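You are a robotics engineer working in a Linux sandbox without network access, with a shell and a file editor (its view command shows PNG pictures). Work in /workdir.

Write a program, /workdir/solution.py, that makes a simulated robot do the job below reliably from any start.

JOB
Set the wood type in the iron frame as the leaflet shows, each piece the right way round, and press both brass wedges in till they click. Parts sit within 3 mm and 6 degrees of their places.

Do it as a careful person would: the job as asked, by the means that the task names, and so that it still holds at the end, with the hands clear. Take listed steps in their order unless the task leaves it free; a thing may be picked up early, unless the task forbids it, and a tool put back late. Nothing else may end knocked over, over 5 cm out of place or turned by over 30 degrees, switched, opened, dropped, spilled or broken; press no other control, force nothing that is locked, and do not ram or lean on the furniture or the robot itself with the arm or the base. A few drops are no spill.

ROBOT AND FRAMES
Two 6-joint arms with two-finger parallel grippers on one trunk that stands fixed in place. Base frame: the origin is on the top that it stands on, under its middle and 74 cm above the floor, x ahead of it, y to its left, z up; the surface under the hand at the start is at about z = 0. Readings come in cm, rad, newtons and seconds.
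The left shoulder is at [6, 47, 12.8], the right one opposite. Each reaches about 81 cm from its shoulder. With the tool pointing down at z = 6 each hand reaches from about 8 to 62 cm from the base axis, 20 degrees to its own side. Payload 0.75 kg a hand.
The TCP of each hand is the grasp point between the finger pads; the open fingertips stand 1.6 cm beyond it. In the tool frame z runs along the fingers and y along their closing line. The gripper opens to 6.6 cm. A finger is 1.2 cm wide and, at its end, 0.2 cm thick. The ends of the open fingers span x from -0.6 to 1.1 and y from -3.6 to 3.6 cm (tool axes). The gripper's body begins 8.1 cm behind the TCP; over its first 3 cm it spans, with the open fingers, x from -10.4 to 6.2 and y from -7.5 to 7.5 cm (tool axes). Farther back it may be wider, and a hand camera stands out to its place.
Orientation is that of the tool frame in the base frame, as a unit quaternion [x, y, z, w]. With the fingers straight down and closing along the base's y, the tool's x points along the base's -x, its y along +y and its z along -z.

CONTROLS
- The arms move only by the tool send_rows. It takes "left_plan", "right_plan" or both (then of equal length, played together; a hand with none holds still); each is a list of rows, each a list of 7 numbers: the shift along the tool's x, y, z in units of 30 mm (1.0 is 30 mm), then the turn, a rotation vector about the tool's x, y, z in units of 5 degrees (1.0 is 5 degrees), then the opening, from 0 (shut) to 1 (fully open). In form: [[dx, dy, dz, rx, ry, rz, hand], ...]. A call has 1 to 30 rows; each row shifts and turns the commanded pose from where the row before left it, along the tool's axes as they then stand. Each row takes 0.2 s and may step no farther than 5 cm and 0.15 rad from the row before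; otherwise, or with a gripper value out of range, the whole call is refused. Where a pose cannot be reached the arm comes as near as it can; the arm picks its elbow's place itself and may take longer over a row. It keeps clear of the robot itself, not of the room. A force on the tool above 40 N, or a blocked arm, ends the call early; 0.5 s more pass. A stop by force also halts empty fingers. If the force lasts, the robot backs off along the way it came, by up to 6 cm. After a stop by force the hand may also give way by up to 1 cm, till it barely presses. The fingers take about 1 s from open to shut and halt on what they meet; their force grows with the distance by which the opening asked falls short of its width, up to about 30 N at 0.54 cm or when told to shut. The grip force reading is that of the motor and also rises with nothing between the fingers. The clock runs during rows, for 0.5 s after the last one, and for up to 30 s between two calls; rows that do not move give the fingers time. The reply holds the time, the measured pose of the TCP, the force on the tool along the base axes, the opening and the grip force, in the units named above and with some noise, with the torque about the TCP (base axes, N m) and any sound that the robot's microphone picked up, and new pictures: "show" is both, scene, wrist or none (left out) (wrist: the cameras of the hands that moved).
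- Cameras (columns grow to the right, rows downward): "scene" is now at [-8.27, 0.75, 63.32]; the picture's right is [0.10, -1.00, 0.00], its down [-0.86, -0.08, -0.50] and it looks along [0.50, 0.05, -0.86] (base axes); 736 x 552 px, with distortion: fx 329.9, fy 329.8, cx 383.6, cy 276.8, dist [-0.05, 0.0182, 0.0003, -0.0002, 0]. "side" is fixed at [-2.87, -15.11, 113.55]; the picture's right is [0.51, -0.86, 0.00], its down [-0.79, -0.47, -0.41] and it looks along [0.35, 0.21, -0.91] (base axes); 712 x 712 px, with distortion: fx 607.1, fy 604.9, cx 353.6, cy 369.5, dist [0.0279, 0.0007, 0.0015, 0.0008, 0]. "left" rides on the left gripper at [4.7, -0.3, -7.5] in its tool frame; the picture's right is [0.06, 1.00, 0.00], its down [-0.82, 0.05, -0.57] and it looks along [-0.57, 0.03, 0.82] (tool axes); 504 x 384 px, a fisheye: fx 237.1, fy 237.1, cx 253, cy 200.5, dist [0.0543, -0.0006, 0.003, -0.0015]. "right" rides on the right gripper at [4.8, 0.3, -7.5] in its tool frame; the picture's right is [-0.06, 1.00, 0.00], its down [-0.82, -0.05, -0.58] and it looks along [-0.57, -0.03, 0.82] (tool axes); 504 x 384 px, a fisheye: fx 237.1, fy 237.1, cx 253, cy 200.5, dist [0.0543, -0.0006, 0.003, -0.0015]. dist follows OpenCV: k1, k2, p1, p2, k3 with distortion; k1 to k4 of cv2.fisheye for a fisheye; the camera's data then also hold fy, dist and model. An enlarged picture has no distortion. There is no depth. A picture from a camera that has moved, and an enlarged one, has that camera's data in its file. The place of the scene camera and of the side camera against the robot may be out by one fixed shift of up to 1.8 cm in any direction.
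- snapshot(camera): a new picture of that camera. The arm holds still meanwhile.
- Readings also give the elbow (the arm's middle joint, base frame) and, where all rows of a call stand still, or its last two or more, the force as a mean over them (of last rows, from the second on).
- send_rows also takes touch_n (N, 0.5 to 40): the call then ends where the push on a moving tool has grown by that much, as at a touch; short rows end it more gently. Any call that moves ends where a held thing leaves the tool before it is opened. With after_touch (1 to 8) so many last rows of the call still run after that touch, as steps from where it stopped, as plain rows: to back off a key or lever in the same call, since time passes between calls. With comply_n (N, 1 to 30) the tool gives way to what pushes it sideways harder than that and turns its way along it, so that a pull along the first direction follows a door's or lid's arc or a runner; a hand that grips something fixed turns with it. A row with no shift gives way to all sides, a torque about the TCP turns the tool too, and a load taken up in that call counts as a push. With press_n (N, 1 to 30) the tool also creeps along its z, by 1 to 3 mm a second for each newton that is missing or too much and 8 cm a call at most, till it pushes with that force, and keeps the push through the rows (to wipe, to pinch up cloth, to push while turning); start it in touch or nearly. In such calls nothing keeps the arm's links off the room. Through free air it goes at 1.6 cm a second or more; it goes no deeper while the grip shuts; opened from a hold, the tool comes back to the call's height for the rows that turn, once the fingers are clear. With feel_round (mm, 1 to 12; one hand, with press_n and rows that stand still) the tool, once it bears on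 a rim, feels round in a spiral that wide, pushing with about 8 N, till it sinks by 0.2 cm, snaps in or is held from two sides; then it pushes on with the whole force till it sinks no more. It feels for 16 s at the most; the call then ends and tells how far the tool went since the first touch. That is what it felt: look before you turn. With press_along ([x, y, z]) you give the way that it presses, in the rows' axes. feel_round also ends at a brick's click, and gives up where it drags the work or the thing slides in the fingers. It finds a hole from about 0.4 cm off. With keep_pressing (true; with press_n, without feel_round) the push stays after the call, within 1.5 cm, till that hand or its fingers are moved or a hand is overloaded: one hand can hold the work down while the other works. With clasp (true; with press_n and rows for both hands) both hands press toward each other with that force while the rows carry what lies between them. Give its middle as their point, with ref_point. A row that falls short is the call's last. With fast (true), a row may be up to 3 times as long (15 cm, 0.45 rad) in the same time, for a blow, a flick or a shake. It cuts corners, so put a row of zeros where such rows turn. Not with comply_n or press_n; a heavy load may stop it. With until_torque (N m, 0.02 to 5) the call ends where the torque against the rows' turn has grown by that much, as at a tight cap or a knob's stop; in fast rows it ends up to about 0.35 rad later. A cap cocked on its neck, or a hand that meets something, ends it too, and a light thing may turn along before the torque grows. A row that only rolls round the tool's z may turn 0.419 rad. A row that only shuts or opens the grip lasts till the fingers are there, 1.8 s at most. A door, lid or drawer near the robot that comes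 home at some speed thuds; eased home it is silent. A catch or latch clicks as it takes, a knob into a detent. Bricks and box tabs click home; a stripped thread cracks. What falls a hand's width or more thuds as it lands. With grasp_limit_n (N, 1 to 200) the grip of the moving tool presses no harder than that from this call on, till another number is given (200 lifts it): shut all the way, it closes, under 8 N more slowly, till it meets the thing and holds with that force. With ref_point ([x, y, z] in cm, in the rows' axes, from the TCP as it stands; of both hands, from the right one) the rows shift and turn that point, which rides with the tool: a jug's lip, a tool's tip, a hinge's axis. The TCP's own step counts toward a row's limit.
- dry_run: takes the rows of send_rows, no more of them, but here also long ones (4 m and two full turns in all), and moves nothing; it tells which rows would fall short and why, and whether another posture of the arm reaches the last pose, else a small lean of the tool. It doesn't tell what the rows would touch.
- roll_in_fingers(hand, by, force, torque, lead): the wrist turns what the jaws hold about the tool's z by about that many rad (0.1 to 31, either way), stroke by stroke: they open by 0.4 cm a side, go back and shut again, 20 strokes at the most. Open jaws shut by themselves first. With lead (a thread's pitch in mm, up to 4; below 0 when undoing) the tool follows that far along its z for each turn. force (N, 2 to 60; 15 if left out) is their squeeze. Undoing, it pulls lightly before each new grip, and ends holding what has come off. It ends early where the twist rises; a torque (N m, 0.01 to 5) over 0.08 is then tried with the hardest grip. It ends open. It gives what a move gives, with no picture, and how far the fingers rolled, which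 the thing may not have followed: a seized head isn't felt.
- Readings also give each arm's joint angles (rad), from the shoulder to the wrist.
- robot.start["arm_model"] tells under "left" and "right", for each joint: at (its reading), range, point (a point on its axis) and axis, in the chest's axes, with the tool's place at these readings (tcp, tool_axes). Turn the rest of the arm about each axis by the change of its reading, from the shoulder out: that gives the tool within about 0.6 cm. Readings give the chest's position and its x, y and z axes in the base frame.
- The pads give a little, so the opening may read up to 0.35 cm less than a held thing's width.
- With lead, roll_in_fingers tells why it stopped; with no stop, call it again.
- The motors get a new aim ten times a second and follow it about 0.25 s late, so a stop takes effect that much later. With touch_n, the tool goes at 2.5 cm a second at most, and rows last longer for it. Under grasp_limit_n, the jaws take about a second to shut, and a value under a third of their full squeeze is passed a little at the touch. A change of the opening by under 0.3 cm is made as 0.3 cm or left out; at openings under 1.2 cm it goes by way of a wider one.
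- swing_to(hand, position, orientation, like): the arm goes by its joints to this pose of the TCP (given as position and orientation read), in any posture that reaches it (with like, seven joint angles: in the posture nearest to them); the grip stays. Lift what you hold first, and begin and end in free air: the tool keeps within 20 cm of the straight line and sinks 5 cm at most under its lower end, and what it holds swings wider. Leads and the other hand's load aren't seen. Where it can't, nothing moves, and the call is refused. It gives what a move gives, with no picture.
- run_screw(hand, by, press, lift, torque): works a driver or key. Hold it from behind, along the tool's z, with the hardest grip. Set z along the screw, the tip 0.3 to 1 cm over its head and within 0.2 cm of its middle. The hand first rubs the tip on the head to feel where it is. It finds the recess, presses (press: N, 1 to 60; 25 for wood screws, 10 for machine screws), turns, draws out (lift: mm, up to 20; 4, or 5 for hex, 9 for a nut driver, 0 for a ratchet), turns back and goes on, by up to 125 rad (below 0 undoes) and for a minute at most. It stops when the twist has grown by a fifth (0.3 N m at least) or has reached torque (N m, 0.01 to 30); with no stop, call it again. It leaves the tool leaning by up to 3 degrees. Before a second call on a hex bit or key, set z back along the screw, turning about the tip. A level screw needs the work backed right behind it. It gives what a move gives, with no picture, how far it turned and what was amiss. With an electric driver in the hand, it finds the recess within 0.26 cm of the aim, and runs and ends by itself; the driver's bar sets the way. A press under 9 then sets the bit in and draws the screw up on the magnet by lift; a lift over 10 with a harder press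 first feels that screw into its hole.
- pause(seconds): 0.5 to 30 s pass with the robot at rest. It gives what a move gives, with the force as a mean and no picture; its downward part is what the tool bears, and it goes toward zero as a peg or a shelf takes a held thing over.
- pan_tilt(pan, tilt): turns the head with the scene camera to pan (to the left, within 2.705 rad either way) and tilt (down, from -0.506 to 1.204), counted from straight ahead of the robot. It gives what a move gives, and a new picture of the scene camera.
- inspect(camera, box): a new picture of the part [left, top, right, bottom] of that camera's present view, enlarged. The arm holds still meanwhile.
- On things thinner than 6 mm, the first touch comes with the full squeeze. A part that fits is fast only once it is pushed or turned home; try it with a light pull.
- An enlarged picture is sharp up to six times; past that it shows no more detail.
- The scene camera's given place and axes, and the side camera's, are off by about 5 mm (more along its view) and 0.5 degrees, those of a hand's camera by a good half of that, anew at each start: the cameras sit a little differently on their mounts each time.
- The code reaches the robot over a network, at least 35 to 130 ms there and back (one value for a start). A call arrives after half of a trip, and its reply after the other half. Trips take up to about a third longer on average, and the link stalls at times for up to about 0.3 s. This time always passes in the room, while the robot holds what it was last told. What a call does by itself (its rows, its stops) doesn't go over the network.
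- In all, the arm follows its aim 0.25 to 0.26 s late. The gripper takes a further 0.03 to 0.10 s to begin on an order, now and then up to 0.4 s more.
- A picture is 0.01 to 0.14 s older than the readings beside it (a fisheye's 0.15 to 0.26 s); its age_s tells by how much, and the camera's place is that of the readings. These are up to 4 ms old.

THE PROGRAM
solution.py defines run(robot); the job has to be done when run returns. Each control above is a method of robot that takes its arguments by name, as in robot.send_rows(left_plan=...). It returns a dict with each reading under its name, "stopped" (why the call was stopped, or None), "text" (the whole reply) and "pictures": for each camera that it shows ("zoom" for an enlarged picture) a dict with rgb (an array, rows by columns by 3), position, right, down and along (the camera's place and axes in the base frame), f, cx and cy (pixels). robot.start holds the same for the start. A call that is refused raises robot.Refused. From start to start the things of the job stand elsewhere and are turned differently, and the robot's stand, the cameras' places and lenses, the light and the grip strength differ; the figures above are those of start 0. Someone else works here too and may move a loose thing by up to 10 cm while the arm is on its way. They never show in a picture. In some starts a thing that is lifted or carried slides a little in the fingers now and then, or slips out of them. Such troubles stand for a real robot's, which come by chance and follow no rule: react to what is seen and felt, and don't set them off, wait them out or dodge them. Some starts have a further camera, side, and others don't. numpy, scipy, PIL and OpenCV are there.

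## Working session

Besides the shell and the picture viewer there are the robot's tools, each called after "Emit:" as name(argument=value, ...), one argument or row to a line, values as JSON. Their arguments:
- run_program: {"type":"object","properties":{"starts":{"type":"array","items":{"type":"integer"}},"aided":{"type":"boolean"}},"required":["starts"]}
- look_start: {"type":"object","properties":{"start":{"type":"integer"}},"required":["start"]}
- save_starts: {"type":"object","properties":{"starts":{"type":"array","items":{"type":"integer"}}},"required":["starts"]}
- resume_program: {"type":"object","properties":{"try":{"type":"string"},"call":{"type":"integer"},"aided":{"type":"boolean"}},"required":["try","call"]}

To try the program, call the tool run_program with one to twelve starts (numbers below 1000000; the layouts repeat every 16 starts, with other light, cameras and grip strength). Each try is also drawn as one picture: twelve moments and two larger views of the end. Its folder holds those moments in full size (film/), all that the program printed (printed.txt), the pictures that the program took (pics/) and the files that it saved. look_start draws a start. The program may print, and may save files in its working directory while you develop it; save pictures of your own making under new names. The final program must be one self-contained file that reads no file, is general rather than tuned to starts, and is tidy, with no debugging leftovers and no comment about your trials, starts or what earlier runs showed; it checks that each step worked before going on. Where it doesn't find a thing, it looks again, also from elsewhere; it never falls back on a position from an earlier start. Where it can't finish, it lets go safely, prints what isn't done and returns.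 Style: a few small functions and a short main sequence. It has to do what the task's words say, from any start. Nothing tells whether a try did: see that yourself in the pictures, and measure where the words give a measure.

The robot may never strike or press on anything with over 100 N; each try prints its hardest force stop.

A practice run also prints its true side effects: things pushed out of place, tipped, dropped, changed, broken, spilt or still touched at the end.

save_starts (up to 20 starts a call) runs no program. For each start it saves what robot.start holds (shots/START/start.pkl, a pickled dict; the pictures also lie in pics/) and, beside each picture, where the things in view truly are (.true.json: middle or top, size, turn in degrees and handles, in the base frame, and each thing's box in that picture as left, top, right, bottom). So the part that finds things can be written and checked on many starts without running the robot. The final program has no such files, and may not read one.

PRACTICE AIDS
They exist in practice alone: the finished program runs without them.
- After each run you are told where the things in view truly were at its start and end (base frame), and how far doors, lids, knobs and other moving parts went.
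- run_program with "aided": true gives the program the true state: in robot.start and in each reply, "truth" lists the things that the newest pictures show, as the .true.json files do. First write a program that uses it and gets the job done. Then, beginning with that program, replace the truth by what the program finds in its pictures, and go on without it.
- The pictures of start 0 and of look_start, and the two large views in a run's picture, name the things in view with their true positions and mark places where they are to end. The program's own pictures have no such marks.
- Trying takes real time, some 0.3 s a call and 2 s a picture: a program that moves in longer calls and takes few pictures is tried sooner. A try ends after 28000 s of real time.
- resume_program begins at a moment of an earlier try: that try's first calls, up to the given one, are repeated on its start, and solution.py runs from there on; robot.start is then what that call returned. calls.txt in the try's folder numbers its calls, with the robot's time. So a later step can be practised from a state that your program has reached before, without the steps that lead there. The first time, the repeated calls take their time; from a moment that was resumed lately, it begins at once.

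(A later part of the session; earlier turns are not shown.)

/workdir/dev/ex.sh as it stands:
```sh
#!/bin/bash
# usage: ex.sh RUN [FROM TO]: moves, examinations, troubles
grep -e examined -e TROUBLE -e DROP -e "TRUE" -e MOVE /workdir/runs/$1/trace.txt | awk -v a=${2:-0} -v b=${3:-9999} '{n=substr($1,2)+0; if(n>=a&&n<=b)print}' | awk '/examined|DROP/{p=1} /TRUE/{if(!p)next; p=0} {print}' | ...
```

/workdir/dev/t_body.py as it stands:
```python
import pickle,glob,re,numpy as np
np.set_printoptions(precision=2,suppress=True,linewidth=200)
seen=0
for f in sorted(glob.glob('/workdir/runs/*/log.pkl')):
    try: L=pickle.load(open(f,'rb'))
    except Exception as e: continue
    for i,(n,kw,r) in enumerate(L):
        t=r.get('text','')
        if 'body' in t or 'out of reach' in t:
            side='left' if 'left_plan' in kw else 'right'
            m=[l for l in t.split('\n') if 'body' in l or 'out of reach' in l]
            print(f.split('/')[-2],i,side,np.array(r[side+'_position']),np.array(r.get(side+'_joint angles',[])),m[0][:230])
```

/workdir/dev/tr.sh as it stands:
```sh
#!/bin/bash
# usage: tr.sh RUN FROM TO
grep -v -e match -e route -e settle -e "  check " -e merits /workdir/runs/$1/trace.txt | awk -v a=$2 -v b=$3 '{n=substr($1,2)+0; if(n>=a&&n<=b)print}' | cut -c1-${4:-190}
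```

Emit:
run_program(
  starts=[248,249,250,251,252,253,254,255,256,257,258,259],
  aided=true,
)

```text
start 248: the program ran to its end; ended at 1215 s after 572 calls; force stops 0; side effects: none; picture: runs/043_start248/film.png
truly, at the start (base frame, cm): star type block middle [14.6, -9.7, 1.2], turned -105.0 degrees; letter s type block middle [22.2, 30.8, 1.2], turned -51.0 degrees; letter k type block middle [23.2, 24.3, 1.2], turned -2.0 degrees; letter n type block middle [36.6, 44.0, 1.2], turned 98.0 degrees; letter a type block middle [28.8, 21.1, 1.2], turned -176.0 degrees; letter h type block middle [11.0, 32.9, 1.2], turned 69.0 degrees; letter t type block middle [51.5, 28.4, 1.2], turned 115.0 degrees; heart type block middle [43.5, 13.6, 1.2], turned 31.0 degrees; diamond border strip middle [18.8, -25.1, 1.2], turned -62.0 degrees; spacing stick middle [37.4, -28.1, 0.7], turned -162.0 degrees; spacing stick middle [35.1, -51.3, 0.7], turned -118.0 degrees; long brass wedge middle [22.4, -39.9, 0.9], turned 44.0 degrees; short brass wedge middle [44.6, -42.7, 0.9], turned -78.0 degrees; type layout card middle [64.6, 20.4, 10.7], turned -88.0 degrees; leaflet middle [65.1, -24.9, 13.3], turned -93.0 degrees
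truly, at the end (base frame, cm): star type block middle [35.1, 4.5, 3.2], turned -90.0 degrees; letter s type block middle [35.1, 2.1, 3.2], turned 90.0 degrees; letter k type block middle [35.1, -0.5, 3.2], turned -90.0 degrees; letter n type block middle [35.1, -3.2, 3.2], turned 90.0 degrees; letter a type block middle [35.1, -6.1, 3.2], turned -90.0 degrees; letter h type block middle [35.1, -8.9, 3.2], turned -90.0 degrees; letter t type block middle [35.1, -11.4, 3.2], turned -90.0 degrees; heart type block middle [35.1, -13.7, 3.2], turned -90.0 degrees; diamond border strip middle [39.9, -5.0, 3.2], turned -90.0 degrees; spacing stick middle [38.3, -5.0, 2.7], turned -90.0 degrees; spacing stick middle [31.9, -5.0, 2.7], turned -90.0 degrees; long brass wedge middle [29.9, -5.0, 3.1], turned 90.0 degrees; short brass wedge middle [35.1, -15.9, 3.1], turned -90.0 degrees
Looking again, because the short wedge is not where it was.
The type is set, and both wedges have clicked.

start 249: the program ran to its end; ended at 1333 s after 606 calls; force stops 0; side effects: none; picture: runs/043_start249/film.png
truly, at the start (base frame, cm): star type block middle [46.3, 6.0, 1.2], turned 133.0 degrees; letter s type block middle [23.8, 6.8, 1.2], turned -91.0 degrees; letter k type block middle [47.2, 15.9, 1.2], turned -57.0 degrees; letter n type block middle [16.4, 31.7, 1.2], turned -45.0 degrees; letter a type block middle [33.6, 7.5, 1.2], turned -10.0 degrees; letter h type block middle [17.5, 0.9, 1.2], turned -30.0 degrees; letter t type block middle [21.7, 22.7, 1.2], turned -76.0 degrees; heart type block middle [33.8, 29.0, 1.2], turned 129.0 degrees; diamond border strip middle [39.5, -42.8, 1.2], turned -95.0 degrees; spacing stick middle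 [30.5, -63.3, 0.7], turned -2.0 degrees; spacing stick middle [18.4, -33.5, 0.7], turned -29.0 degrees; long brass wedge middle [46.0, -37.6, 0.9], turned 108.0 degrees; short brass wedge middle [44.8, -54.0, 0.9], turned -54.0 degrees; leaflet middle [61.2, -35.6, 13.3], turned -95.0 degrees; type layout card middle [65.7, 7.7, 10.7], turned -96.0 degrees
truly, at the end (base frame, cm): star type block middle [35.1, -5.5, 3.2], turned -90.0 degrees; letter s type block middle [35.1, -7.9, 3.2], turned -90.0 degrees; letter k type block middle [35.1, -10.5, 3.2], turned -90.0 degrees; letter n type block middle [35.1, -13.2, 3.2], turned 90.0 degrees; letter a type block middle [35.1, -16.1, 3.2], turned -90.0 degrees; letter h type block middle [35.1, -18.9, 3.2], turned -90.0 degrees; letter t type block middle [35.1, -21.4, 3.2], turned -90.0 degrees; heart type block middle [35.1, -23.7, 3.2], turned -90.0 degrees; diamond border strip middle [39.9, -15.0, 3.2], turned -90.0 degrees; spacing stick middle [38.3, -15.0, 2.7], turned 90.0 degrees; spacing stick middle [32.0, -15.1, 2.7], turned -90.0 degrees; long brass wedge middle [29.9, -15.0, 3.1], turned 90.0 degrees; short brass wedge middle [35.1, -25.8, 3.1], turned -89.0 degrees; leaflet middle [61.2, -35.6, 13.3], turned -95.0 degrees
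Looking again, because the diamond strip is not where it was.
The type is set, and both wedges have clicked.

start 250: the program ran to its end; ended at 1258 s after 571 calls; force stops 0; side effects: none; picture: runs/043_start250/film.png
truly, at the start (base frame, cm): star type block middle [40.7, 50.3, 1.2], turned -178.0 degrees; letter s type block middle [25.0, 36.6, 1.2], turned -73.0 degrees; letter k type block middle [46.2, 25.1, 1.2], turned -132.0 degrees; letter n type block middle [30.8, 55.0, 1.2], turned -113.0 degrees; letter a type block middle [12.0, 32.2, 1.2], turned 89.0 degrees; letter h type block middle [14.0, 8.0, 1.2], turned 54.0 degrees; letter t type block middle [27.4, 28.4, 1.2], turned -122.0 degrees; heart type block middle [41.6, 36.5, 1.2], turned 33.0 degrees; diamond border strip middle [27.5, -13.1, 1.2], turned -6.0 degrees; spacing stick middle [38.9, -21.7, 0.7], turned 171.0 degrees; spacing stick middle [26.3, -30.3, 0.7], turned 11.0 degrees; long brass wedge middle [28.2, -38.9, 0.9], turned -132.0 degrees; short brass wedge middle [46.4, -38.0, 0.9], turned 108.0 degrees; type layout card middle [65.6, 30.0, 10.7], turned -93.0 degrees; leaflet middle [64.0, -14.2, 13.3], turned -93.0 degrees
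truly, at the end (base frame, cm): star type block middle [35.1, 14.5, 3.2], turned -90.0 degrees; letter s type block middle [35.1, 12.1, 3.2], turned -90.0 degrees; letter k type block middle [35.1, 9.5, 3.2], turned -90.0 degrees; letter n type block middle [35.1, 6.8, 3.2], turned 90.0 degrees; letter a type block middle [35.1, 3.9, 3.2], turned -90.0 degrees; letter h type block middle [35.1, 1.1, 3.2], turned 90.0 degrees; letter t type block middle [35.1, -1.4, 3.2], turned -90.0 degrees; heart type block middle [35.1, -3.7, 3.2], turned -90.0 degrees; diamond border strip middle [40.0, 5.0, 3.2], turned -90.0 degrees; spacing stick middle [38.3, 5.0, 2.7], turned 90.0 degrees; spacing stick middle [32.0, 5.0, 2.7], turned -90.0 degrees; long brass wedge middle [30.0, 5.0, 3.1], turned 89.0 degrees; short brass wedge middle [35.1, -5.9, 3.1], turned -90.0 degrees
Looking again, because the diamond strip did not meet the wall of the frame.
The type is set, and both wedges have clicked.

start 251: the program ran to its end; ended at 1145 s after 545 calls; force stops 0; side effects: none; picture: runs/043_start251/film.png
truly, at the start (base frame, cm): star type block middle [47.2, 8.6, 1.2], turned 170.0 degrees; letter s type block middle [27.1, 21.9, 1.2], turned 16.0 degrees; letter k type block middle [14.8, -4.6, 1.2], turned 5.0 degrees; letter n type block middle [14.1, 25.0, 1.2], turned -110.0 degrees; letter a type block middle [24.2, 32.8, 1.2], turned -70.0 degrees; letter h type block middle [45.6, 0.4, 1.2], turned -12.0 degrees; letter t type block middle [40.1, 18.7, 1.2], turned 27.0 degrees; heart type block middle [45.5, 23.9, 1.2], turned 88.0 degrees; diamond border strip middle [40.6, -18.8, 1.2], turned 45.0 degrees; spacing stick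 middle [9.8, -17.8, 0.7], turned 142.0 degrees; spacing stick middle [34.3, -51.0, 0.7], turned 2.0 degrees; long brass wedge middle [24.2, -39.5, 0.9], turned -94.0 degrees; short brass wedge middle [40.5, -33.7, 0.9], turned 109.0 degrees; type layout card middle [61.4, 20.9, 10.7], turned -85.0 degrees; leaflet middle [60.5, -20.8, 13.3], turned -91.0 degrees
truly, at the end (base frame, cm): star type block middle [30.1, 9.5, 3.2], turned -90.0 degrees; letter s type block middle [30.1, 7.1, 3.2], turned 90.0 degrees; letter k type block middle [30.1, 4.5, 3.2], turned -90.0 degrees; letter n type block middle [30.1, 1.8, 3.2], turned -90.0 degrees; letter a type block middle [30.1, -1.1, 3.2], turned -90.0 degrees; letter h type block middle [30.1, -3.9, 3.2], turned -90.0 degrees; letter t type block middle [30.1, -6.4, 3.2], turned -90.0 degrees; heart type block middle [30.1, -8.7, 3.2], turned -90.0 degrees; diamond border strip middle [35.0, 0.0, 3.2], turned 90.0 degrees; spacing stick middle [26.9, 0.0, 2.7], turned 90.0 degrees; spacing stick middle [33.3, -0.1, 2.7], turned 90.0 degrees; long brass wedge middle [24.9, 0.0, 3.1], turned 90.0 degrees; short brass wedge middle [30.1, -10.9, 3.1], turned -90.0 degrees
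Looking again, because the left hand met something on its way down.
The type is set, and both wedges have clicked.

start 252: the program ran to its end; ended at 1392 s after 625 calls; force stops 0; side effects: none; picture: runs/043_start252/film.png
truly, at the start (base frame, cm): star type block middle [27.9, 49.1, 1.2], turned 172.0 degrees; letter s type block middle [42.8, 14.3, 1.2], turned 163.0 degrees; letter k type block middle [44.1, -1.0, 1.2], turned -146.0 degrees; letter n type block middle [15.2, 27.1, 1.2], turned -4.0 degrees; letter a type block middle [36.1, 19.9, 1.2], turned -88.0 degrees; letter h type block middle [40.4, 37.2, 1.2], turned -163.0 degrees; letter t type block middle [18.1, 10.6, 1.2], turned -86.0 degrees; heart type block middle [24.5, 39.3, 1.2], turned -11.0 degrees; diamond border strip middle [30.6, -36.1, 1.2], turned 171.0 degrees; spacing stick middle [21.8, -24.8, 0.7], turned 0.0 degrees; spacing stick middle [23.7, -29.5, 0.7], turned 179.0 degrees; long brass wedge middle [24.1, -44.9, 0.9], turned 93.0 degrees; short brass wedge middle [30.9, -44.1, 0.9], turned 30.0 degrees; type layout card middle [57.0, 26.0, 10.7], turned -99.0 degrees; leaflet middle [60.4, -20.0, 13.3], turned -87.0 degrees
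truly, at the end (base frame, cm): star type block middle [30.0, 9.5, 3.2], turned -90.0 degrees; letter s type block middle [30.0, 7.1, 3.2], turned -90.0 degrees; letter k type block middle [30.1, 4.5, 3.2], turned -90.0 degrees; letter n type block middle [30.1, 1.8, 3.2], turned -90.0 degrees; letter a type block middle [30.1, -1.1, 3.2], turned -90.0 degrees; letter h type block middle [30.1, -3.9, 3.2], turned 90.0 degrees; letter t type block middle [30.1, -6.4, 3.2], turned -90.0 degrees; heart type block middle [30.1, -8.7, 3.2], turned -90.0 degrees; diamond border strip middle [35.0, 0.0, 3.2], turned 90.0 degrees; spacing stick middle [33.3, 0.0, 2.7], turned -90.0 degrees; spacing stick middle [26.9, 0.0, 2.7], turned -90.0 degrees; long brass wedge middle [24.9, 0.0, 3.1], turned 90.0 degrees; short brass wedge middle [30.1, -10.9, 3.1], turned -90.0 degrees; type layout card middle [57.0, 26.0, 10.7], turned -99.0 degrees
Looking again, because the K block is not where it was.
Looking again, because the left arm was stopped: out of reach.
The type is set, and both wedges have clicked.

start 253: the program ran to its end; ended at 1106 s after 516 calls; force stops 0; side effects: none; picture: runs/043_start253/film.png
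truly, at the start (base frame, cm): star type block middle [18.0, 12.2, 1.2], turned 102.0 degrees; letter s type block middle [13.2, 30.3, 1.2], turned 135.0 degrees; letter k type block middle [43.8, -11.0, 1.2], turned -11.0 degrees; letter n type block middle [33.7, 18.9, 1.2], turned -18.0 degrees; letter a type block middle [40.2, 48.0, 1.2], turned 140.0 degrees; letter h type block middle [16.8, -9.2, 1.2], turned 154.0 degrees; letter t type block middle [23.3, 23.3, 1.2], turned 147.0 degrees; heart type block middle [43.4, -1.0, 1.2], turned 10.0 degrees; diamond border strip middle [34.8, -20.5, 1.2], turned 4.0 degrees; spacing stick middle [28.2, -27.4, 0.7], turned -14.0 degrees; spacing stick middle [35.2, -41.8, 0.7], turned -15.0 degrees; long brass wedge middle [10.9, -32.6, 0.9], turned -18.0 degrees; short brass wedge middle [31.4, -34.9, 0.9], turned 106.0 degrees; leaflet middle [58.3, -19.8, 13.3], turned -89.0 degrees; type layout card middle [57.5, 26.1, 10.7], turned -85.0 degrees
truly, at the end (base frame, cm): star type block middle [30.0, 9.5, 3.2], turned -90.0 degrees; letter s type block middle [30.0, 7.1, 3.2], turned 90.0 degrees; letter k type block middle [30.1, 4.5, 3.2], turned -90.0 degrees; letter n type block middle [30.1, 1.8, 3.2], turned -90.0 degrees; letter a type block middle [30.1, -1.1, 3.2], turned -90.0 degrees; letter h type block middle [30.1, -3.9, 3.2], turned 90.0 degrees; letter t type block middle [30.1, -6.4, 3.2], turned -90.0 degrees; heart type block middle [30.1, -8.7, 3.2], turned -90.0 degrees; diamond border strip middle [34.9, 0.0, 3.2], turned 90.0 degrees; spacing stick middle [26.9, 0.0, 2.7], turned 90.0 degrees; spacing stick middle [33.3, 0.0, 2.7], turned -90.0 degrees; long brass wedge middle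 [24.9, 0.0, 3.1], turned 90.0 degrees; short brass wedge middle [30.1, -10.9, 3.1], turned -90.0 degrees
The type is set, and both wedges have clicked.

start 254: the program ran to its end; ended at 1901 s after 800 calls; force stops 0; side effects: none; picture: runs/043_start254/film.png
truly, at the start (base frame, cm): star type block middle [31.7, 10.8, 1.2], turned -139.0 degrees; letter s type block middle [26.5, 19.4, 1.2], turned -134.0 degrees; letter k type block middle [15.6, 0.5, 1.2], turned 17.0 degrees; letter n type block middle [36.5, 21.1, 1.2], turned 164.0 degrees; letter a type block middle [32.6, 35.6, 1.2], turned 47.0 degrees; letter h type block middle [45.5, -0.4, 1.2], turned 149.0 degrees; letter t type block middle [19.7, 28.8, 1.2], turned 152.0 degrees; heart type block middle [15.6, 35.7, 1.2], turned -132.0 degrees; diamond border strip middle [13.3, -26.1, 1.2], turned 4.0 degrees; spacing stick middle [28.5, -34.0, 0.7], turned 2.0 degrees; spacing stick middle [38.5, -54.8, 0.7], turned 104.0 degrees; long brass wedge middle [19.3, -41.9, 0.9], turned 120.0 degrees; short brass wedge middle [29.8, -52.2, 0.9], turned 15.0 degrees; leaflet middle [56.6, -28.7, 13.3], turned -89.0 degrees; type layout card middle [60.5, 13.3, 10.7], turned -87.0 degrees
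truly, at the end (base frame, cm): star type block middle [30.1, -0.5, 3.2], turned -90.0 degrees; letter s type block middle [30.1, -2.9, 3.2], turned -90.0 degrees; letter k type block middle [30.1, -5.5, 3.2], turned -90.0 degrees; letter n type block middle [30.1, -8.2, 3.2], turned 90.0 degrees; letter a type block middle [30.1, -11.1, 3.2], turned -90.0 degrees; letter h type block middle [30.1, -13.9, 3.2], turned 90.0 degrees; letter t type block middle [30.1, -16.4, 3.2], turned -90.0 degrees; heart type block middle [30.1, -18.7, 3.2], turned -90.0 degrees; diamond border strip middle [34.9, -10.0, 3.2], turned -90.0 degrees; spacing stick middle [26.9, -10.0, 2.7], turned 90.0 degrees; spacing stick middle [33.3, -10.0, 2.7], turned -90.0 degrees; long brass wedge middle [24.9, -10.0, 3.1], turned -90.0 degrees; short brass wedge middle [30.1, -20.8, 3.1], turned -89.0 degrees; leaflet middle [56.6, -28.7, 13.3], turned -89.0 degrees
Looking again, because the right arm was stopped: stopped in row 11 (right hand): the held thing left the tool; the commanded pose is now the measured one.
Looking again, because the far stick is not where it was.
Looking again, because the fingers missed the far stick.
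Looking again, because the right hand would have to swing round too low down.
Looking again, because the left hand met something on its way down.
The type is set, and both wedges have clicked.

start 255: the program ran to its end; ended at 1268 s after 579 calls; force stops 0; side effects: none; picture: runs/043_start255/film.png
truly, at the start (base frame, cm): star type block middle [33.3, 44.3, 1.2], turned -105.0 degrees; letter s type block middle [30.7, 26.1, 1.2], turned 161.0 degrees; letter k type block middle [39.4, 23.9, 1.2], turned 143.0 degrees; letter n type block middle [37.8, 33.5, 1.2], turned 126.0 degrees; letter a type block middle [45.4, 14.6, 1.2], turned -94.0 degrees; letter h type block middle [46.7, -1.5, 1.2], turned -96.0 degrees; letter t type block middle [16.3, 34.4, 1.2], turned 135.0 degrees; heart type block middle [34.3, 14.5, 1.2], turned 122.0 degrees; diamond border strip middle [18.6, -27.9, 1.2], turned -76.0 degrees; spacing stick middle [40.5, -32.8, 0.7], turned -1.0 degrees; spacing stick middle [36.2, -41.5, 0.7], turned -3.0 degrees; long brass wedge middle [30.6, -54.2, 0.9], turned -14.0 degrees; short brass wedge middle [38.0, -47.0, 0.9], turned -56.0 degrees; type layout card middle [64.4, 21.7, 10.7], turned -85.0 degrees; leaflet middle [65.1, -23.4, 13.3], turned -89.0 degrees
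truly, at the end (base frame, cm): star type block middle [35.1, 4.5, 3.2], turned -90.0 degrees; letter s type block middle [35.1, 2.1, 3.2], turned -90.0 degrees; letter k type block middle [35.1, -0.5, 3.2], turned -90.0 degrees; letter n type block middle [35.1, -3.2, 3.2], turned 90.0 degrees; letter a type block middle [35.1, -6.1, 3.2], turned -90.0 degrees; letter h type block middle [35.1, -8.9, 3.2], turned 90.0 degrees; letter t type block middle [35.1, -11.4, 3.2], turned -90.0 degrees; heart type block middle [35.1, -13.7, 3.2], turned -90.0 degrees; diamond border strip middle [39.9, -5.0, 3.2], turned 90.0 degrees; spacing stick middle [32.0, -5.0, 2.7], turned 90.0 degrees; spacing stick middle [38.3, -5.0, 2.7], turned 90.0 degrees; long brass wedge middle [29.9, -5.0, 3.1], turned 90.0 degrees; short brass wedge middle [35.1, -15.9, 3.1], turned -90.0 degrees
Looking again, because the diamond strip is not where it was.
The type is set, and both wedges have clicked.

start 256: the program ran to its end; ended at 1162 s after 529 calls; force stops 0; side effects: none; picture: runs/043_start256/film.png
truly, at the start (base frame, cm): star type block middle [16.2, 28.2, 1.2], turned -61.0 degrees; letter s type block middle [43.1, 44.9, 1.2], turned 151.0 degrees; letter k type block middle [15.9, 22.1, 1.2], turned 122.0 degrees; letter n type block middle [31.8, 52.8, 1.2], turned -43.0 degrees; letter a type block middle [26.3, 47.2, 1.2], turned 87.0 degrees; letter h type block middle [30.9, 26.8, 1.2], turned 162.0 degrees; letter t type block middle [42.9, 32.6, 1.2], turned 56.0 degrees; heart type block middle [18.0, 14.1, 1.2], turned -5.0 degrees; diamond border strip middle [25.1, -12.3, 1.2], turned -8.0 degrees; spacing stick middle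 [35.3, -32.7, 0.7], turned -157.0 degrees; spacing stick middle [35.7, -22.5, 0.7], turned -2.0 degrees; long brass wedge middle [31.8, -44.2, 0.9], turned -135.0 degrees; short brass wedge middle [44.9, -46.5, 0.9], turned -168.0 degrees; leaflet middle [63.8, -16.6, 13.3], turned -88.0 degrees; type layout card middle [64.9, 26.3, 10.7], turned -98.0 degrees
truly, at the end (base frame, cm): star type block middle [35.2, 14.5, 3.2], turned -90.0 degrees; letter s type block middle [35.2, 12.1, 3.2], turned 90.0 degrees; letter k type block middle [35.1, 9.5, 3.2], turned -90.0 degrees; letter n type block middle [35.1, 6.8, 3.2], turned -90.0 degrees; letter a type block middle [35.1, 3.9, 3.2], turned -90.0 degrees; letter h type block middle [35.1, 1.1, 3.2], turned 90.0 degrees; letter t type block middle [35.1, -1.4, 3.2], turned -90.0 degrees; heart type block middle [35.1, -3.7, 3.2], turned -90.0 degrees; diamond border strip middle [40.0, 5.0, 3.2], turned -90.0 degrees; spacing stick middle [38.3, 5.0, 2.7], turned 90.0 degrees; spacing stick middle [31.9, 5.0, 2.7], turned -90.0 degrees; long brass wedge middle [30.0, 5.0, 3.1], turned 90.0 degrees; short brass wedge middle [35.1, -5.8, 3.1], turned -91.0 degrees
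The type is set, and both wedges have clicked.

start 257: the program ran to its end; ended at 1249 s after 561 calls; force stops 0; side effects: none; picture: runs/043_start257/film.png
truly, at the start (base frame, cm): star type block middle [9.0, 0.5, 1.2], turned 55.0 degrees; letter s type block middle [26.4, 29.6, 1.2], turned -109.0 degrees; letter k type block middle [29.0, 13.5, 1.2], turned -26.0 degrees; letter n type block middle [20.8, 20.5, 1.2], turned -155.0 degrees; letter a type block middle [42.4, 18.4, 1.2], turned 113.0 degrees; letter h type block middle [39.5, 12.2, 1.2], turned -68.0 degrees; letter t type block middle [34.4, 24.2, 1.2], turned -17.0 degrees; heart type block middle [31.0, 35.6, 1.2], turned -136.0 degrees; diamond border strip middle [9.9, -24.7, 1.2], turned 160.0 degrees; spacing stick middle [35.0, -39.8, 0.7], turned 2.0 degrees; spacing stick middle [34.1, -47.0, 0.7], turned 162.0 degrees; long brass wedge middle [26.7, -63.0, 0.9], turned -98.0 degrees; short brass wedge middle [28.9, -56.1, 0.9], turned -171.0 degrees; type layout card middle [56.8, 18.1, 10.7], turned -93.0 degrees; leaflet middle [58.8, -30.1, 13.3], turned -95.0 degrees
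truly, at the end (base frame, cm): star type block middle [30.1, -0.5, 3.2], turned -90.0 degrees; letter s type block middle [30.1, -2.9, 3.2], turned -90.0 degrees; letter k type block middle [30.1, -5.5, 3.2], turned -90.0 degrees; letter n type block middle [30.1, -8.2, 3.2], turned -90.0 degrees; letter a type block middle [30.1, -11.1, 3.2], turned -90.0 degrees; letter h type block middle [30.1, -13.9, 3.2], turned -90.0 degrees; letter t type block middle [30.1, -16.4, 3.2], turned -90.0 degrees; heart type block middle [30.1, -18.7, 3.2], turned -90.0 degrees; diamond border strip middle [35.0, -10.0, 3.2], turned 90.0 degrees; spacing stick middle [27.0, -10.0, 2.7], turned 90.0 degrees; spacing stick middle [33.3, -10.0, 2.7], turned -90.0 degrees; long brass wedge middle [24.9, -10.0, 3.1], turned 90.0 degrees; short brass wedge middle [30.1, -20.8, 3.1], turned -90.0 degrees; leaflet middle [58.8, -30.1, 13.3], turned -95.0 degrees
The type is set, and both wedges have clicked.

start 258: the program ran to its end; ended at 1218 s after 570 calls; force stops 0; side effects: none; picture: runs/043_start258/film.png
truly, at the start (base frame, cm): star type block middle [39.9, 39.8, 1.2], turned 36.0 degrees; letter s type block middle [49.3, 7.9, 1.2], turned 156.0 degrees; letter k type block middle [23.7, 17.9, 1.2], turned 110.0 degrees; letter n type block middle [38.0, 33.4, 1.2], turned 74.0 degrees; letter a type block middle [38.0, 14.7, 1.2], turned 63.0 degrees; letter h type block middle [30.6, 30.0, 1.2], turned 25.0 degrees; letter t type block middle [18.9, 6.6, 1.2], turned 52.0 degrees; heart type block middle [16.2, 29.6, 1.2], turned -144.0 degrees; diamond border strip middle [41.1, -27.1, 1.2], turned -179.0 degrees; spacing stick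 middle [19.5, -11.5, 0.7], turned -103.0 degrees; spacing stick middle [24.8, -37.3, 0.7], turned 7.0 degrees; long brass wedge middle [40.1, -50.4, 0.9], turned 49.0 degrees; short brass wedge middle [46.2, -51.2, 0.9], turned 40.0 degrees; type layout card middle [65.0, 20.2, 10.7], turned -100.0 degrees; leaflet middle [64.6, -29.4, 13.3], turned -94.0 degrees
truly, at the end (base frame, cm): star type block middle [35.1, 4.5, 3.2], turned -90.0 degrees; letter s type block middle [35.1, 2.1, 3.2], turned 90.0 degrees; letter k type block middle [35.1, -0.5, 3.2], turned -90.0 degrees; letter n type block middle [35.1, -3.2, 3.2], turned 90.0 degrees; letter a type block middle [35.1, -6.1, 3.2], turned -90.0 degrees; letter h type block middle [35.1, -8.9, 3.2], turned 90.0 degrees; letter t type block middle [35.1, -11.4, 3.2], turned -90.0 degrees; heart type block middle [35.1, -13.7, 3.2], turned -91.0 degrees; diamond border strip middle [39.9, -5.0, 3.2], turned 90.0 degrees; spacing stick middle [31.9, -5.0, 2.7], turned -90.0 degrees; spacing stick middle [38.3, -5.0, 2.7], turned 90.0 degrees; long brass wedge middle [29.9, -5.0, 3.1], turned 90.0 degrees; short brass wedge middle [35.1, -15.9, 3.1], turned -90.0 degrees
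Looking again, because the A block is not where it was.
The type is set, and both wedges have clicked.

start 259: the program ran to its end; ended at 1011 s after 478 calls; force stops 0; side effects: none; picture: runs/043_start259/film.png
truly, at the start (base frame, cm): star type block middle [18.3, 33.9, 1.2], turned -60.0 degrees; letter s type block middle [37.1, 22.2, 1.2], turned 88.0 degrees; letter k type block middle [38.6, 33.8, 1.2], turned -112.0 degrees; letter n type block middle [25.9, 31.5, 1.2], turned 153.0 degrees; letter a type block middle [38.3, 14.6, 1.2], turned -6.0 degrees; letter h type block middle [32.2, 27.7, 1.2], turned -152.0 degrees; letter t type block middle [39.3, -4.3, 1.2], turned -25.0 degrees; heart type block middle [27.4, 20.2, 1.2], turned 8.0 degrees; diamond border strip middle [10.7, 1.0, 1.2], turned -91.0 degrees; spacing stick middle [5.8, -23.5, 0.7], turned -159.0 degrees; spacing stick middle [29.0, -52.0, 0.7], turned 21.0 degrees; long brass wedge middle [29.6, -40.8, 0.9], turned 40.0 degrees; short brass wedge middle [29.4, -27.7, 0.9], turned 124.0 degrees; type layout card middle [55.3, 19.9, 10.7], turned -100.0 degrees; leaflet middle [54.3, -24.2, 13.3], turned -93.0 degrees
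truly, at the end (base frame, cm): star type block middle [25.0, 9.5, 3.2], turned -90.0 degrees; letter s type block middle [25.0, 7.1, 3.2], turned 90.0 degrees; letter k type block middle [25.1, 4.5, 3.2], turned -90.0 degrees; letter n type block middle [25.1, 1.8, 3.2], turned 90.0 degrees; letter a type block middle [25.1, -1.1, 3.2], turned -90.0 degrees; letter h type block middle [25.1, -3.9, 3.2], turned -90.0 degrees; letter t type block middle [25.1, -6.4, 3.2], turned -90.0 degrees; heart type block middle [25.1, -8.7, 3.2], turned -90.0 degrees; diamond border strip middle [29.9, 0.0, 3.2], turned -90.0 degrees; spacing stick middle [21.9, 0.0, 2.7], turned -90.0 degrees; spacing stick middle [28.3, 0.0, 2.7], turned 90.0 degrees; long brass wedge middle [19.9, 0.0, 3.1], turned -90.0 degrees; short brass wedge middle [25.1, -10.9, 3.1], turned -90.0 degrees; ink pad middle [51.5, -56.0, 0.8], turned -82.0 degrees; leaflet middle [54.3, -24.2, 13.3], turned -93.0 degrees
The type is set, and both wedges have clicked.
```

```bash
cd /workdir && cp -r src dev/versions/src_v6; for s in 250 251 252 254; do echo == $s; grep -B4 TROUBLE runs/043_start$s/trace.txt | sed -e 's/ \+/ /g' | cut -c1-190; done; cd dev; python t_body.py | grep 043_ | cut -c1-330
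```

```text
== 250
[94 219] wall? 2.00 0.02 [ 8.3 11. -3.3]
[95 220] wall? 2.50 0.05 [ 9.1 10. -3.1]
[96 221] wall? 3.00 0.04 [ 9.4 10.7 -2.8]
[97 223] wall? 3.50 0.02 [ 9.3 9.7 -3. ]
[97 223] TROUBLE the diamond strip did not meet the wall of the frame
== 251
[315 605] settle left [-0.15 0.2 -0.55] [ 0. 0. 0. -1.93 -0.68 0. ]
[316 606] settle left [-0.11 0.15 -0.39] [0. 6.6 0. 0. 3.76 0. ]
[317 607] settle left [-0.05 0.09 -0.24] [ 0. 2.56 0. 0. -1.43 1.49]
[318 608] adrift False
[318 608] TROUBLE the left hand met something on its way down
== 252
[215 473] piece K block 0.97 272 1.00 [43.97 -2.48 1.08] [ 0.14 0.14 -0.07]
[216 477] settle right [-0.17 0.16 -0.48] [ 0. 7.26 1.76 6.22 -6.77 -9.78]
[217 478] settle right [-0.07 -0.05 0.07] [ 0. -5.97 0. -3.3 -2.15 1.89]
[218 478] piece K block 0.00 0 0.00 [43.97 -2.48 1.08] [-0. 0. 0.]
[218 478] TROUBLE the K block is not where it was
--
[392 825] adrift False
[393 825] piece heart block 0.95 169 0.98 [24.38 37.87 1.38] [-0.1 0.05 0.07]
[394 827] settle left [-0.05 0.18 0.22] [ 0. -12.75 -5.14 -17.04 21.52 20.6 ]
[395 828] settle left [-0.06 0.19 0.21] [ 12.72 -13.01 -4.56 -21.75 20.32 20.85]
[396 829] TROUBLE the left arm was stopped: out of reach
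== 254
[102 241] settle right [0.16 0. 0.08] [ 0. 1.06 -5.1 0. 1.67 -3.56]
[103 242] settle right [-0.16 0.07 0.01] [0. 0. 0. 0. 1.15 0. ]
[104 243] settle right [-0.07 -0.02 -0.03] [ 0. 0. 0. 0. 1.5 -2.87]
[105 244] gripped far stick 1.98 2.10 [-0.01 -0.07 -0.03 0.15 0.19 -0.05]
[106 247] TROUBLE the right arm was stopped: stopped in row 11 (right hand): the held thing left the tool; the commanded pose is now the measured one
--
[132 296] TRUE spacing stick [42.7, -50.3, 1.1] 94.00 tilt 90 true-believed [-4.29 8.64 0.06]
[132 296] MOVE far stick right [22. 0. 16.] 4.23 3.00 19.00 48.04
[132 296] route right 0 28
[134 310] piece far stick 0.00 0 0.00 [ 34.1 -54.66 1.04] [-0. 0. 0.]
[134 310] TROUBLE the far stick is not where it was
--
[185 450] settle left [0.28 0.11 0.02] [ 5.84 -2.8 2.03 2.14 0. 4.61]
[186 451] settle left [0.08 0.11 0.08] [ 0. 0. 0. 5.38 3.34 -4.62]
[187 452] adrift False
[188 454] gripped far stick 0.00 2.10 [-0.09 -0.25 0.21 1.19 -0.46 0.92]
[190 459] TROUBLE the fingers missed the far stick
[191 460] route left 0 69
[194 476] route right 2 85
[198 495] slip? 0.26 63 0.96 266
[198 495] held far stick 0.96 266 [ 0.19 -1.45 0.06 0.14 -0.05 -10.65]
[198 495] TROUBLE the right hand would have to swing round too low down
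--
[548 1292] settle left [-0.07 -0.22 0.25] [ 0. 10.41 -27.89 0. 17.04 1.78]
[549 1293] settle left [ 0.14 -0.07 0.21] [ 0. 3.35 -14.61 8.91 7.74 0. ]
[550 1294] settle left [-0.24 0.24 0.29] [ 0. 0. 0. -0.88 25.42 0. ]
[551 1295] adrift True
[551 1295] TROUBLE the left hand met something on its way down
043_start252 396 left [24.06 39.28  3.45] [ 0.54 -0.54  0.    2.82 -0.27  0.51  0.56] left hand out of reach, approached as far as the arm can: row 1 (row 1: the arm would meet the robot's body; short by 0.4 cm and 0.035 rad)
```

```bash
cd /workdir && dev/tr.sh 043_start250 78 130 170 | grep -v settle; echo; dev/tr.sh 043_start251 300 322 170;  echo; dev/tr.sh 043_start252 385 400 170; dev/ex.sh 043_start252 385 470
```

```text
[79 191] gripped diamond strip 1.07 1.25 [-0.06  0.01  0.12  0.06  0.23  0.27]
[83 204]    slip? 0.60 356 0.60 355
[83 204] held diamond strip 0.60 356 [-0.07  0.02  0.1  -0.04 -0.46 -0.13]
[88 211] adrift False
[89 211]    slip? 0.62 368 0.62 369
[89 211] held diamond strip 0.62 368 [-0.07  0.02  0.09 -0.04 -0.49 -0.07]
[89 211] frame right 0.87 252 [ 0.02 -0.    0.05 -0.05 -0.05  0.01]
[91 215] touch [-0.78  0.56  0.41] [-1.29 -1.08  0.87] aim [-1.39 -1.    1.14] [1.5 3.2 4.8] 1.26
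[91 215]    TRUE diamond border strip [38.9, -0.2, 4.3] -90.00 tilt 3 true-believed [7.02 1.43 0.28]
[92 217]    wall? 1.00 -0.02 [ 8.5 11.4 -2.6]
[93 218]    wall? 1.50 0.09 [ 7.3 10.5 -3.3]
[94 219]    wall? 2.00 0.02 [ 8.3 11.  -3.3]
[95 220]    wall? 2.50 0.05 [ 9.1 10.  -3.1]
[96 221]    wall? 3.00 0.04 [ 9.4 10.7 -2.8]
[97 223]    wall? 3.50 0.02 [ 9.3  9.7 -3. ]
[97 223] TROUBLE the diamond strip did not meet the wall of the frame
[101 231]    slip? 0.45 266 0.50 295
[101 231] held diamond strip 0.45 266 [-0.21  0.03  0.03 -0.03  2.5  -0.11]
[114 272] scene 0 0.88
[115 272] check 0.73 488
[116 274] scene 0.00 0.88
[117 274]    found long wedge [ 26.62 -38.59   0.9 ] [0. 1. 0.] 0.79
[118 274]    found short wedge [ 44.75 -37.6    0.9 ] [-0.  1.  0.] 0.75
[119 274]    found H block [12.58  8.61  1.15] [-0. -0.  1.] 0.68
[120 274]    found N block [29.6  55.44  1.15] [0. 0. 1.] 0.81
[121 274]    found diamond strip [19.16 -2.15  1.15] [-0. -0.  1.] 0.75
[122 274]    found near stick [ 24.71 -29.87   0.7 ] [-0. -0.  1.] 0.66
[123 274]    found far stick [ 37.34 -21.51   0.7 ] [ 0. -0.  1.] 0.60
[124 274]    found A block [10.71 32.89  1.15] [-0. -0.  1.] 0.85
[125 274]    found star block [39.33 50.59  1.15] [0. 0. 1.] 0.88
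[126 274]    found T block [26.1  28.95  1.15] [0. 0. 1.] 0.86
[127 274]    found heart block [40.23 36.87  1.15] [0. 0. 1.] 0.79
[128 274]    found S block [23.71 37.15  1.15] [ 0. -0.  1.] 0.75
[129 274]    found K block [44.71 25.48  1.15] [-0.  0.  1.] 0.80

[300 579] touch [ 0.34  0.2  -0.38] [ 1.02 -0.03 -0.2 ] aim [ 0.98 -0.    0.  ] [0.5 2.8 2.2] 1.04
[300 579]    TRUE letter a type block [29.6, -2.1, 3.4] -90.00 tilt 0 true-believed [-1.68 -0.56  0.05]
[301 581] touch [-0.12 -0.64 -0.01] [-0.01  0.13  0.03] aim [-0.25 -0.    0.  ] [  7.3 -16.9  -2.4] 1.12
[301 581]    TRUE letter a type block [29.8, -1.0, 3.6] -90.00 tilt 1 true-believed [-1.75 -0.51  0.02]
[304 584] piece A block 0.81 124 0.21 [30.32 -2.84  3.12] [-0.01 -0.09 -0.03]
[304 584] in frame A block [ 0.08 -0.3  -0.03  0.   -0.   -0.08]
[304 584]    TRUE letter a type block [29.8, -1.2, 3.2] -90.00 tilt 0 true-believed [-1.64 -0.5   0.08]
[304 584] MOVE H block left final 1.24 5.80 22.00 22.00
[307 595] piece H block 1.00 254 1.00 [46.11 -1.26  1.15] [0.17 0.03 0.01]
[312 602] adrift False
[313 602] piece H block 0.96 243 0.98 [46.13 -1.25  1.11] [ 0.02  0.02 -0.04]
[318 608] adrift False
[318 608] TROUBLE the left hand met something on its way down

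[387 817] piece heart block 0.99 187 1.00 [24.48 37.82  1.31] [0.11 0.05 0.16]
[392 825] adrift False
[393 825] piece heart block 0.95 169 0.98 [24.38 37.87  1.38] [-0.1   0.05  0.07]
[396 829] TROUBLE the left arm was stopped: out of reach
[400 842] scene 0 0.88
[396 829] TROUBLE the left arm was stopped: out of reach
[415 878] examined heart block 3 0.85[0 0 1. 1.17] 0.85[0 0 1. 1.16] 0.72[0 0 1. 1.16] 0.69[ 0 0 -1. 1.15] 0.69[0 0 -1. 1.15]
[415 878] TRUE heart type block [24.5, 39.3, 1.2] -11.00 tilt 0 d [-1.56 -0.03 0.02]
[415 878] MOVE heart block left [14. 12. 1.15] 0.85 5.80 0.00 0.00
[444 948] examined heart block 3 0.85[ 0 0 1. 1.16] 0.85[ 0 0 1. 1.17] 0.73[0 0 1. 1.16] 0.70[0 0 -1. 1.15] 0.70[ 0 0 -1. 1.15]
[444 948] TRUE heart type block [14.1, 13.2, 1.2] -101.00 tilt 0 d [-1.51 0.15 0.02]
[444 948] MOVE heart block right final 0.99 5.80 11.00 11.00
```

```bash
cd /workdir && dev/tr.sh 043_start254 160 230 170 | grep -v settle; echo; sed -n '/^\[54[0-9] /p;/^\[55[0-9] /p' runs/043_start254/trace.txt | sed -e 's/ \+/ /g' | cut -c1-170; cat dev/tr.sh
```

```text
[162 374] piece far stick 0.86 298 0.50 [ 42.3  -49.78   1.03] [ 0.09 -0.57  0.  ]
[169 388] piece far stick 0.69 261 0.74 [ 42.17 -49.2    1.03] [-0.13  0.58  0.01]
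[171 391] gripped far stick 1.30 1.40 [ 0.05  0.05 -0.02 -0.11 -0.28 -0.28]
[178 426]    slip? 0.42 117 0.30 87
[178 426] held far stick 0.42 117 [ 0.05  0.09 -0.14 -0.04  0.73 -1.69]
[187 452] adrift False
[188 454] gripped far stick 0.00 2.10 [-0.09 -0.25  0.21  1.19 -0.46  0.92]
[190 459] TROUBLE the fingers missed the far stick
[198 495]    slip? 0.26 63 0.96 266
[198 495] held far stick 0.96 266 [  0.19  -1.45   0.06   0.14  -0.05 -10.65]
[198 495] TROUBLE the right hand would have to swing round too low down
[204 524]    slip? 0.23 63 0.01 4
[204 524] held far stick 0.23 63 [ 0.    0.12  0.05  0.   -0.38  0.72]
[216 564] scene 0 0.92
[217 564] check 0.78 485
[218 566] scene 0.00 0.92
[219 566]    found long wedge [ 18.72 -41.05   0.9 ] [ 0.  1. -0.] 0.82
[220 566]    found short wedge [ 29.26 -51.38   0.9 ] [-0.  1. -0.] 0.78
[221 566]    found heart block [14.36 36.28  1.15] [ 0. -0.  1.] 0.71
[222 566]    found T block [18.5  29.47  1.15] [-0. -0.  1.] 0.85
[223 566]    found K block [14.72  1.34  1.15] [-0.  0.  1.] 0.71
[224 566]    found star block [30.63 11.69  1.15] [ 0. -0.  1.] 0.83
[225 566]    found H block [44.39  0.56  1.14] [0. 0. 1.] 0.75
[227 566]    found N block [35.25 21.89  1.14] [0. 0. 1.] 0.71
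[228 566]    found S block [25.35 20.21  1.15] [-0.  0.  1.] 0.70
[229 566]    found A block [31.22 36.24  1.15] [0. 0. 1.] 0.80
[230 566]    found near stick [ 27.86 -33.07   0.69] [0. 0. 1.] 0.92

[540 1271] piece T block 0.67 203 0.61 [18.6 29.73 1.32] [ 0.05 -0.02 0. ]
[541 1272] settle left [-0.03 0.04 0.18] [ 0. -7.85 2.99 0. 1.58 -0.82]
[542 1274] gripped T block 4.07 4.20 [-0.13 -0.02 0.13 -0.29 0.12 0.19]
[543 1276] route left 0 60
[546 1289] held T block 0.75 196 [-0.19 -0. 0.11 0.03 0.99 -0.04]
[547 1291] settle left [-0.01 -0.25 0.62] [ 0. 11.78 -41.05 0.92 28.12 -9.21]
[548 1292] settle left [-0.07 -0.22 0.25] [ 0. 10.41 -27.89 0. 17.04 1.78]
[549 1293] settle left [ 0.14 -0.07 0.21] [ 0. 3.35 -14.61 8.91 7.74 0. ]
[550 1294] settle left [-0.24 0.24 0.29] [ 0. 0. 0. -0.88 25.42 0. ]
[551 1295] adrift True
[551 1295] TROUBLE the left hand met something on its way down
[552 1296] route left 0 16
[555 1301] held T block 0.95 197 [-0.15 0.01 0.01 0.04 -0.02 0.07]
[556 1304] settle left [-0.06 0.07 -0.33] [ 0. 3.69 4.21 3.18 -5.45 -1.83]
[557 1306] settle left [ 0.08 0.02 -0.09] [ 0. 2.38 -3.21 5.82 4.34 0. ]
#!/bin/bash
# usage: tr.sh RUN FROM TO
grep -v -e match -e route -e settle -e "  check " -e merits /workdir/runs/$1/trace.txt | awk -v a=$2 -v b=$3 '{n=substr($1,2)+0; if(n>=a&&n<=b)print}' | cut -c1-${4:-190}
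```

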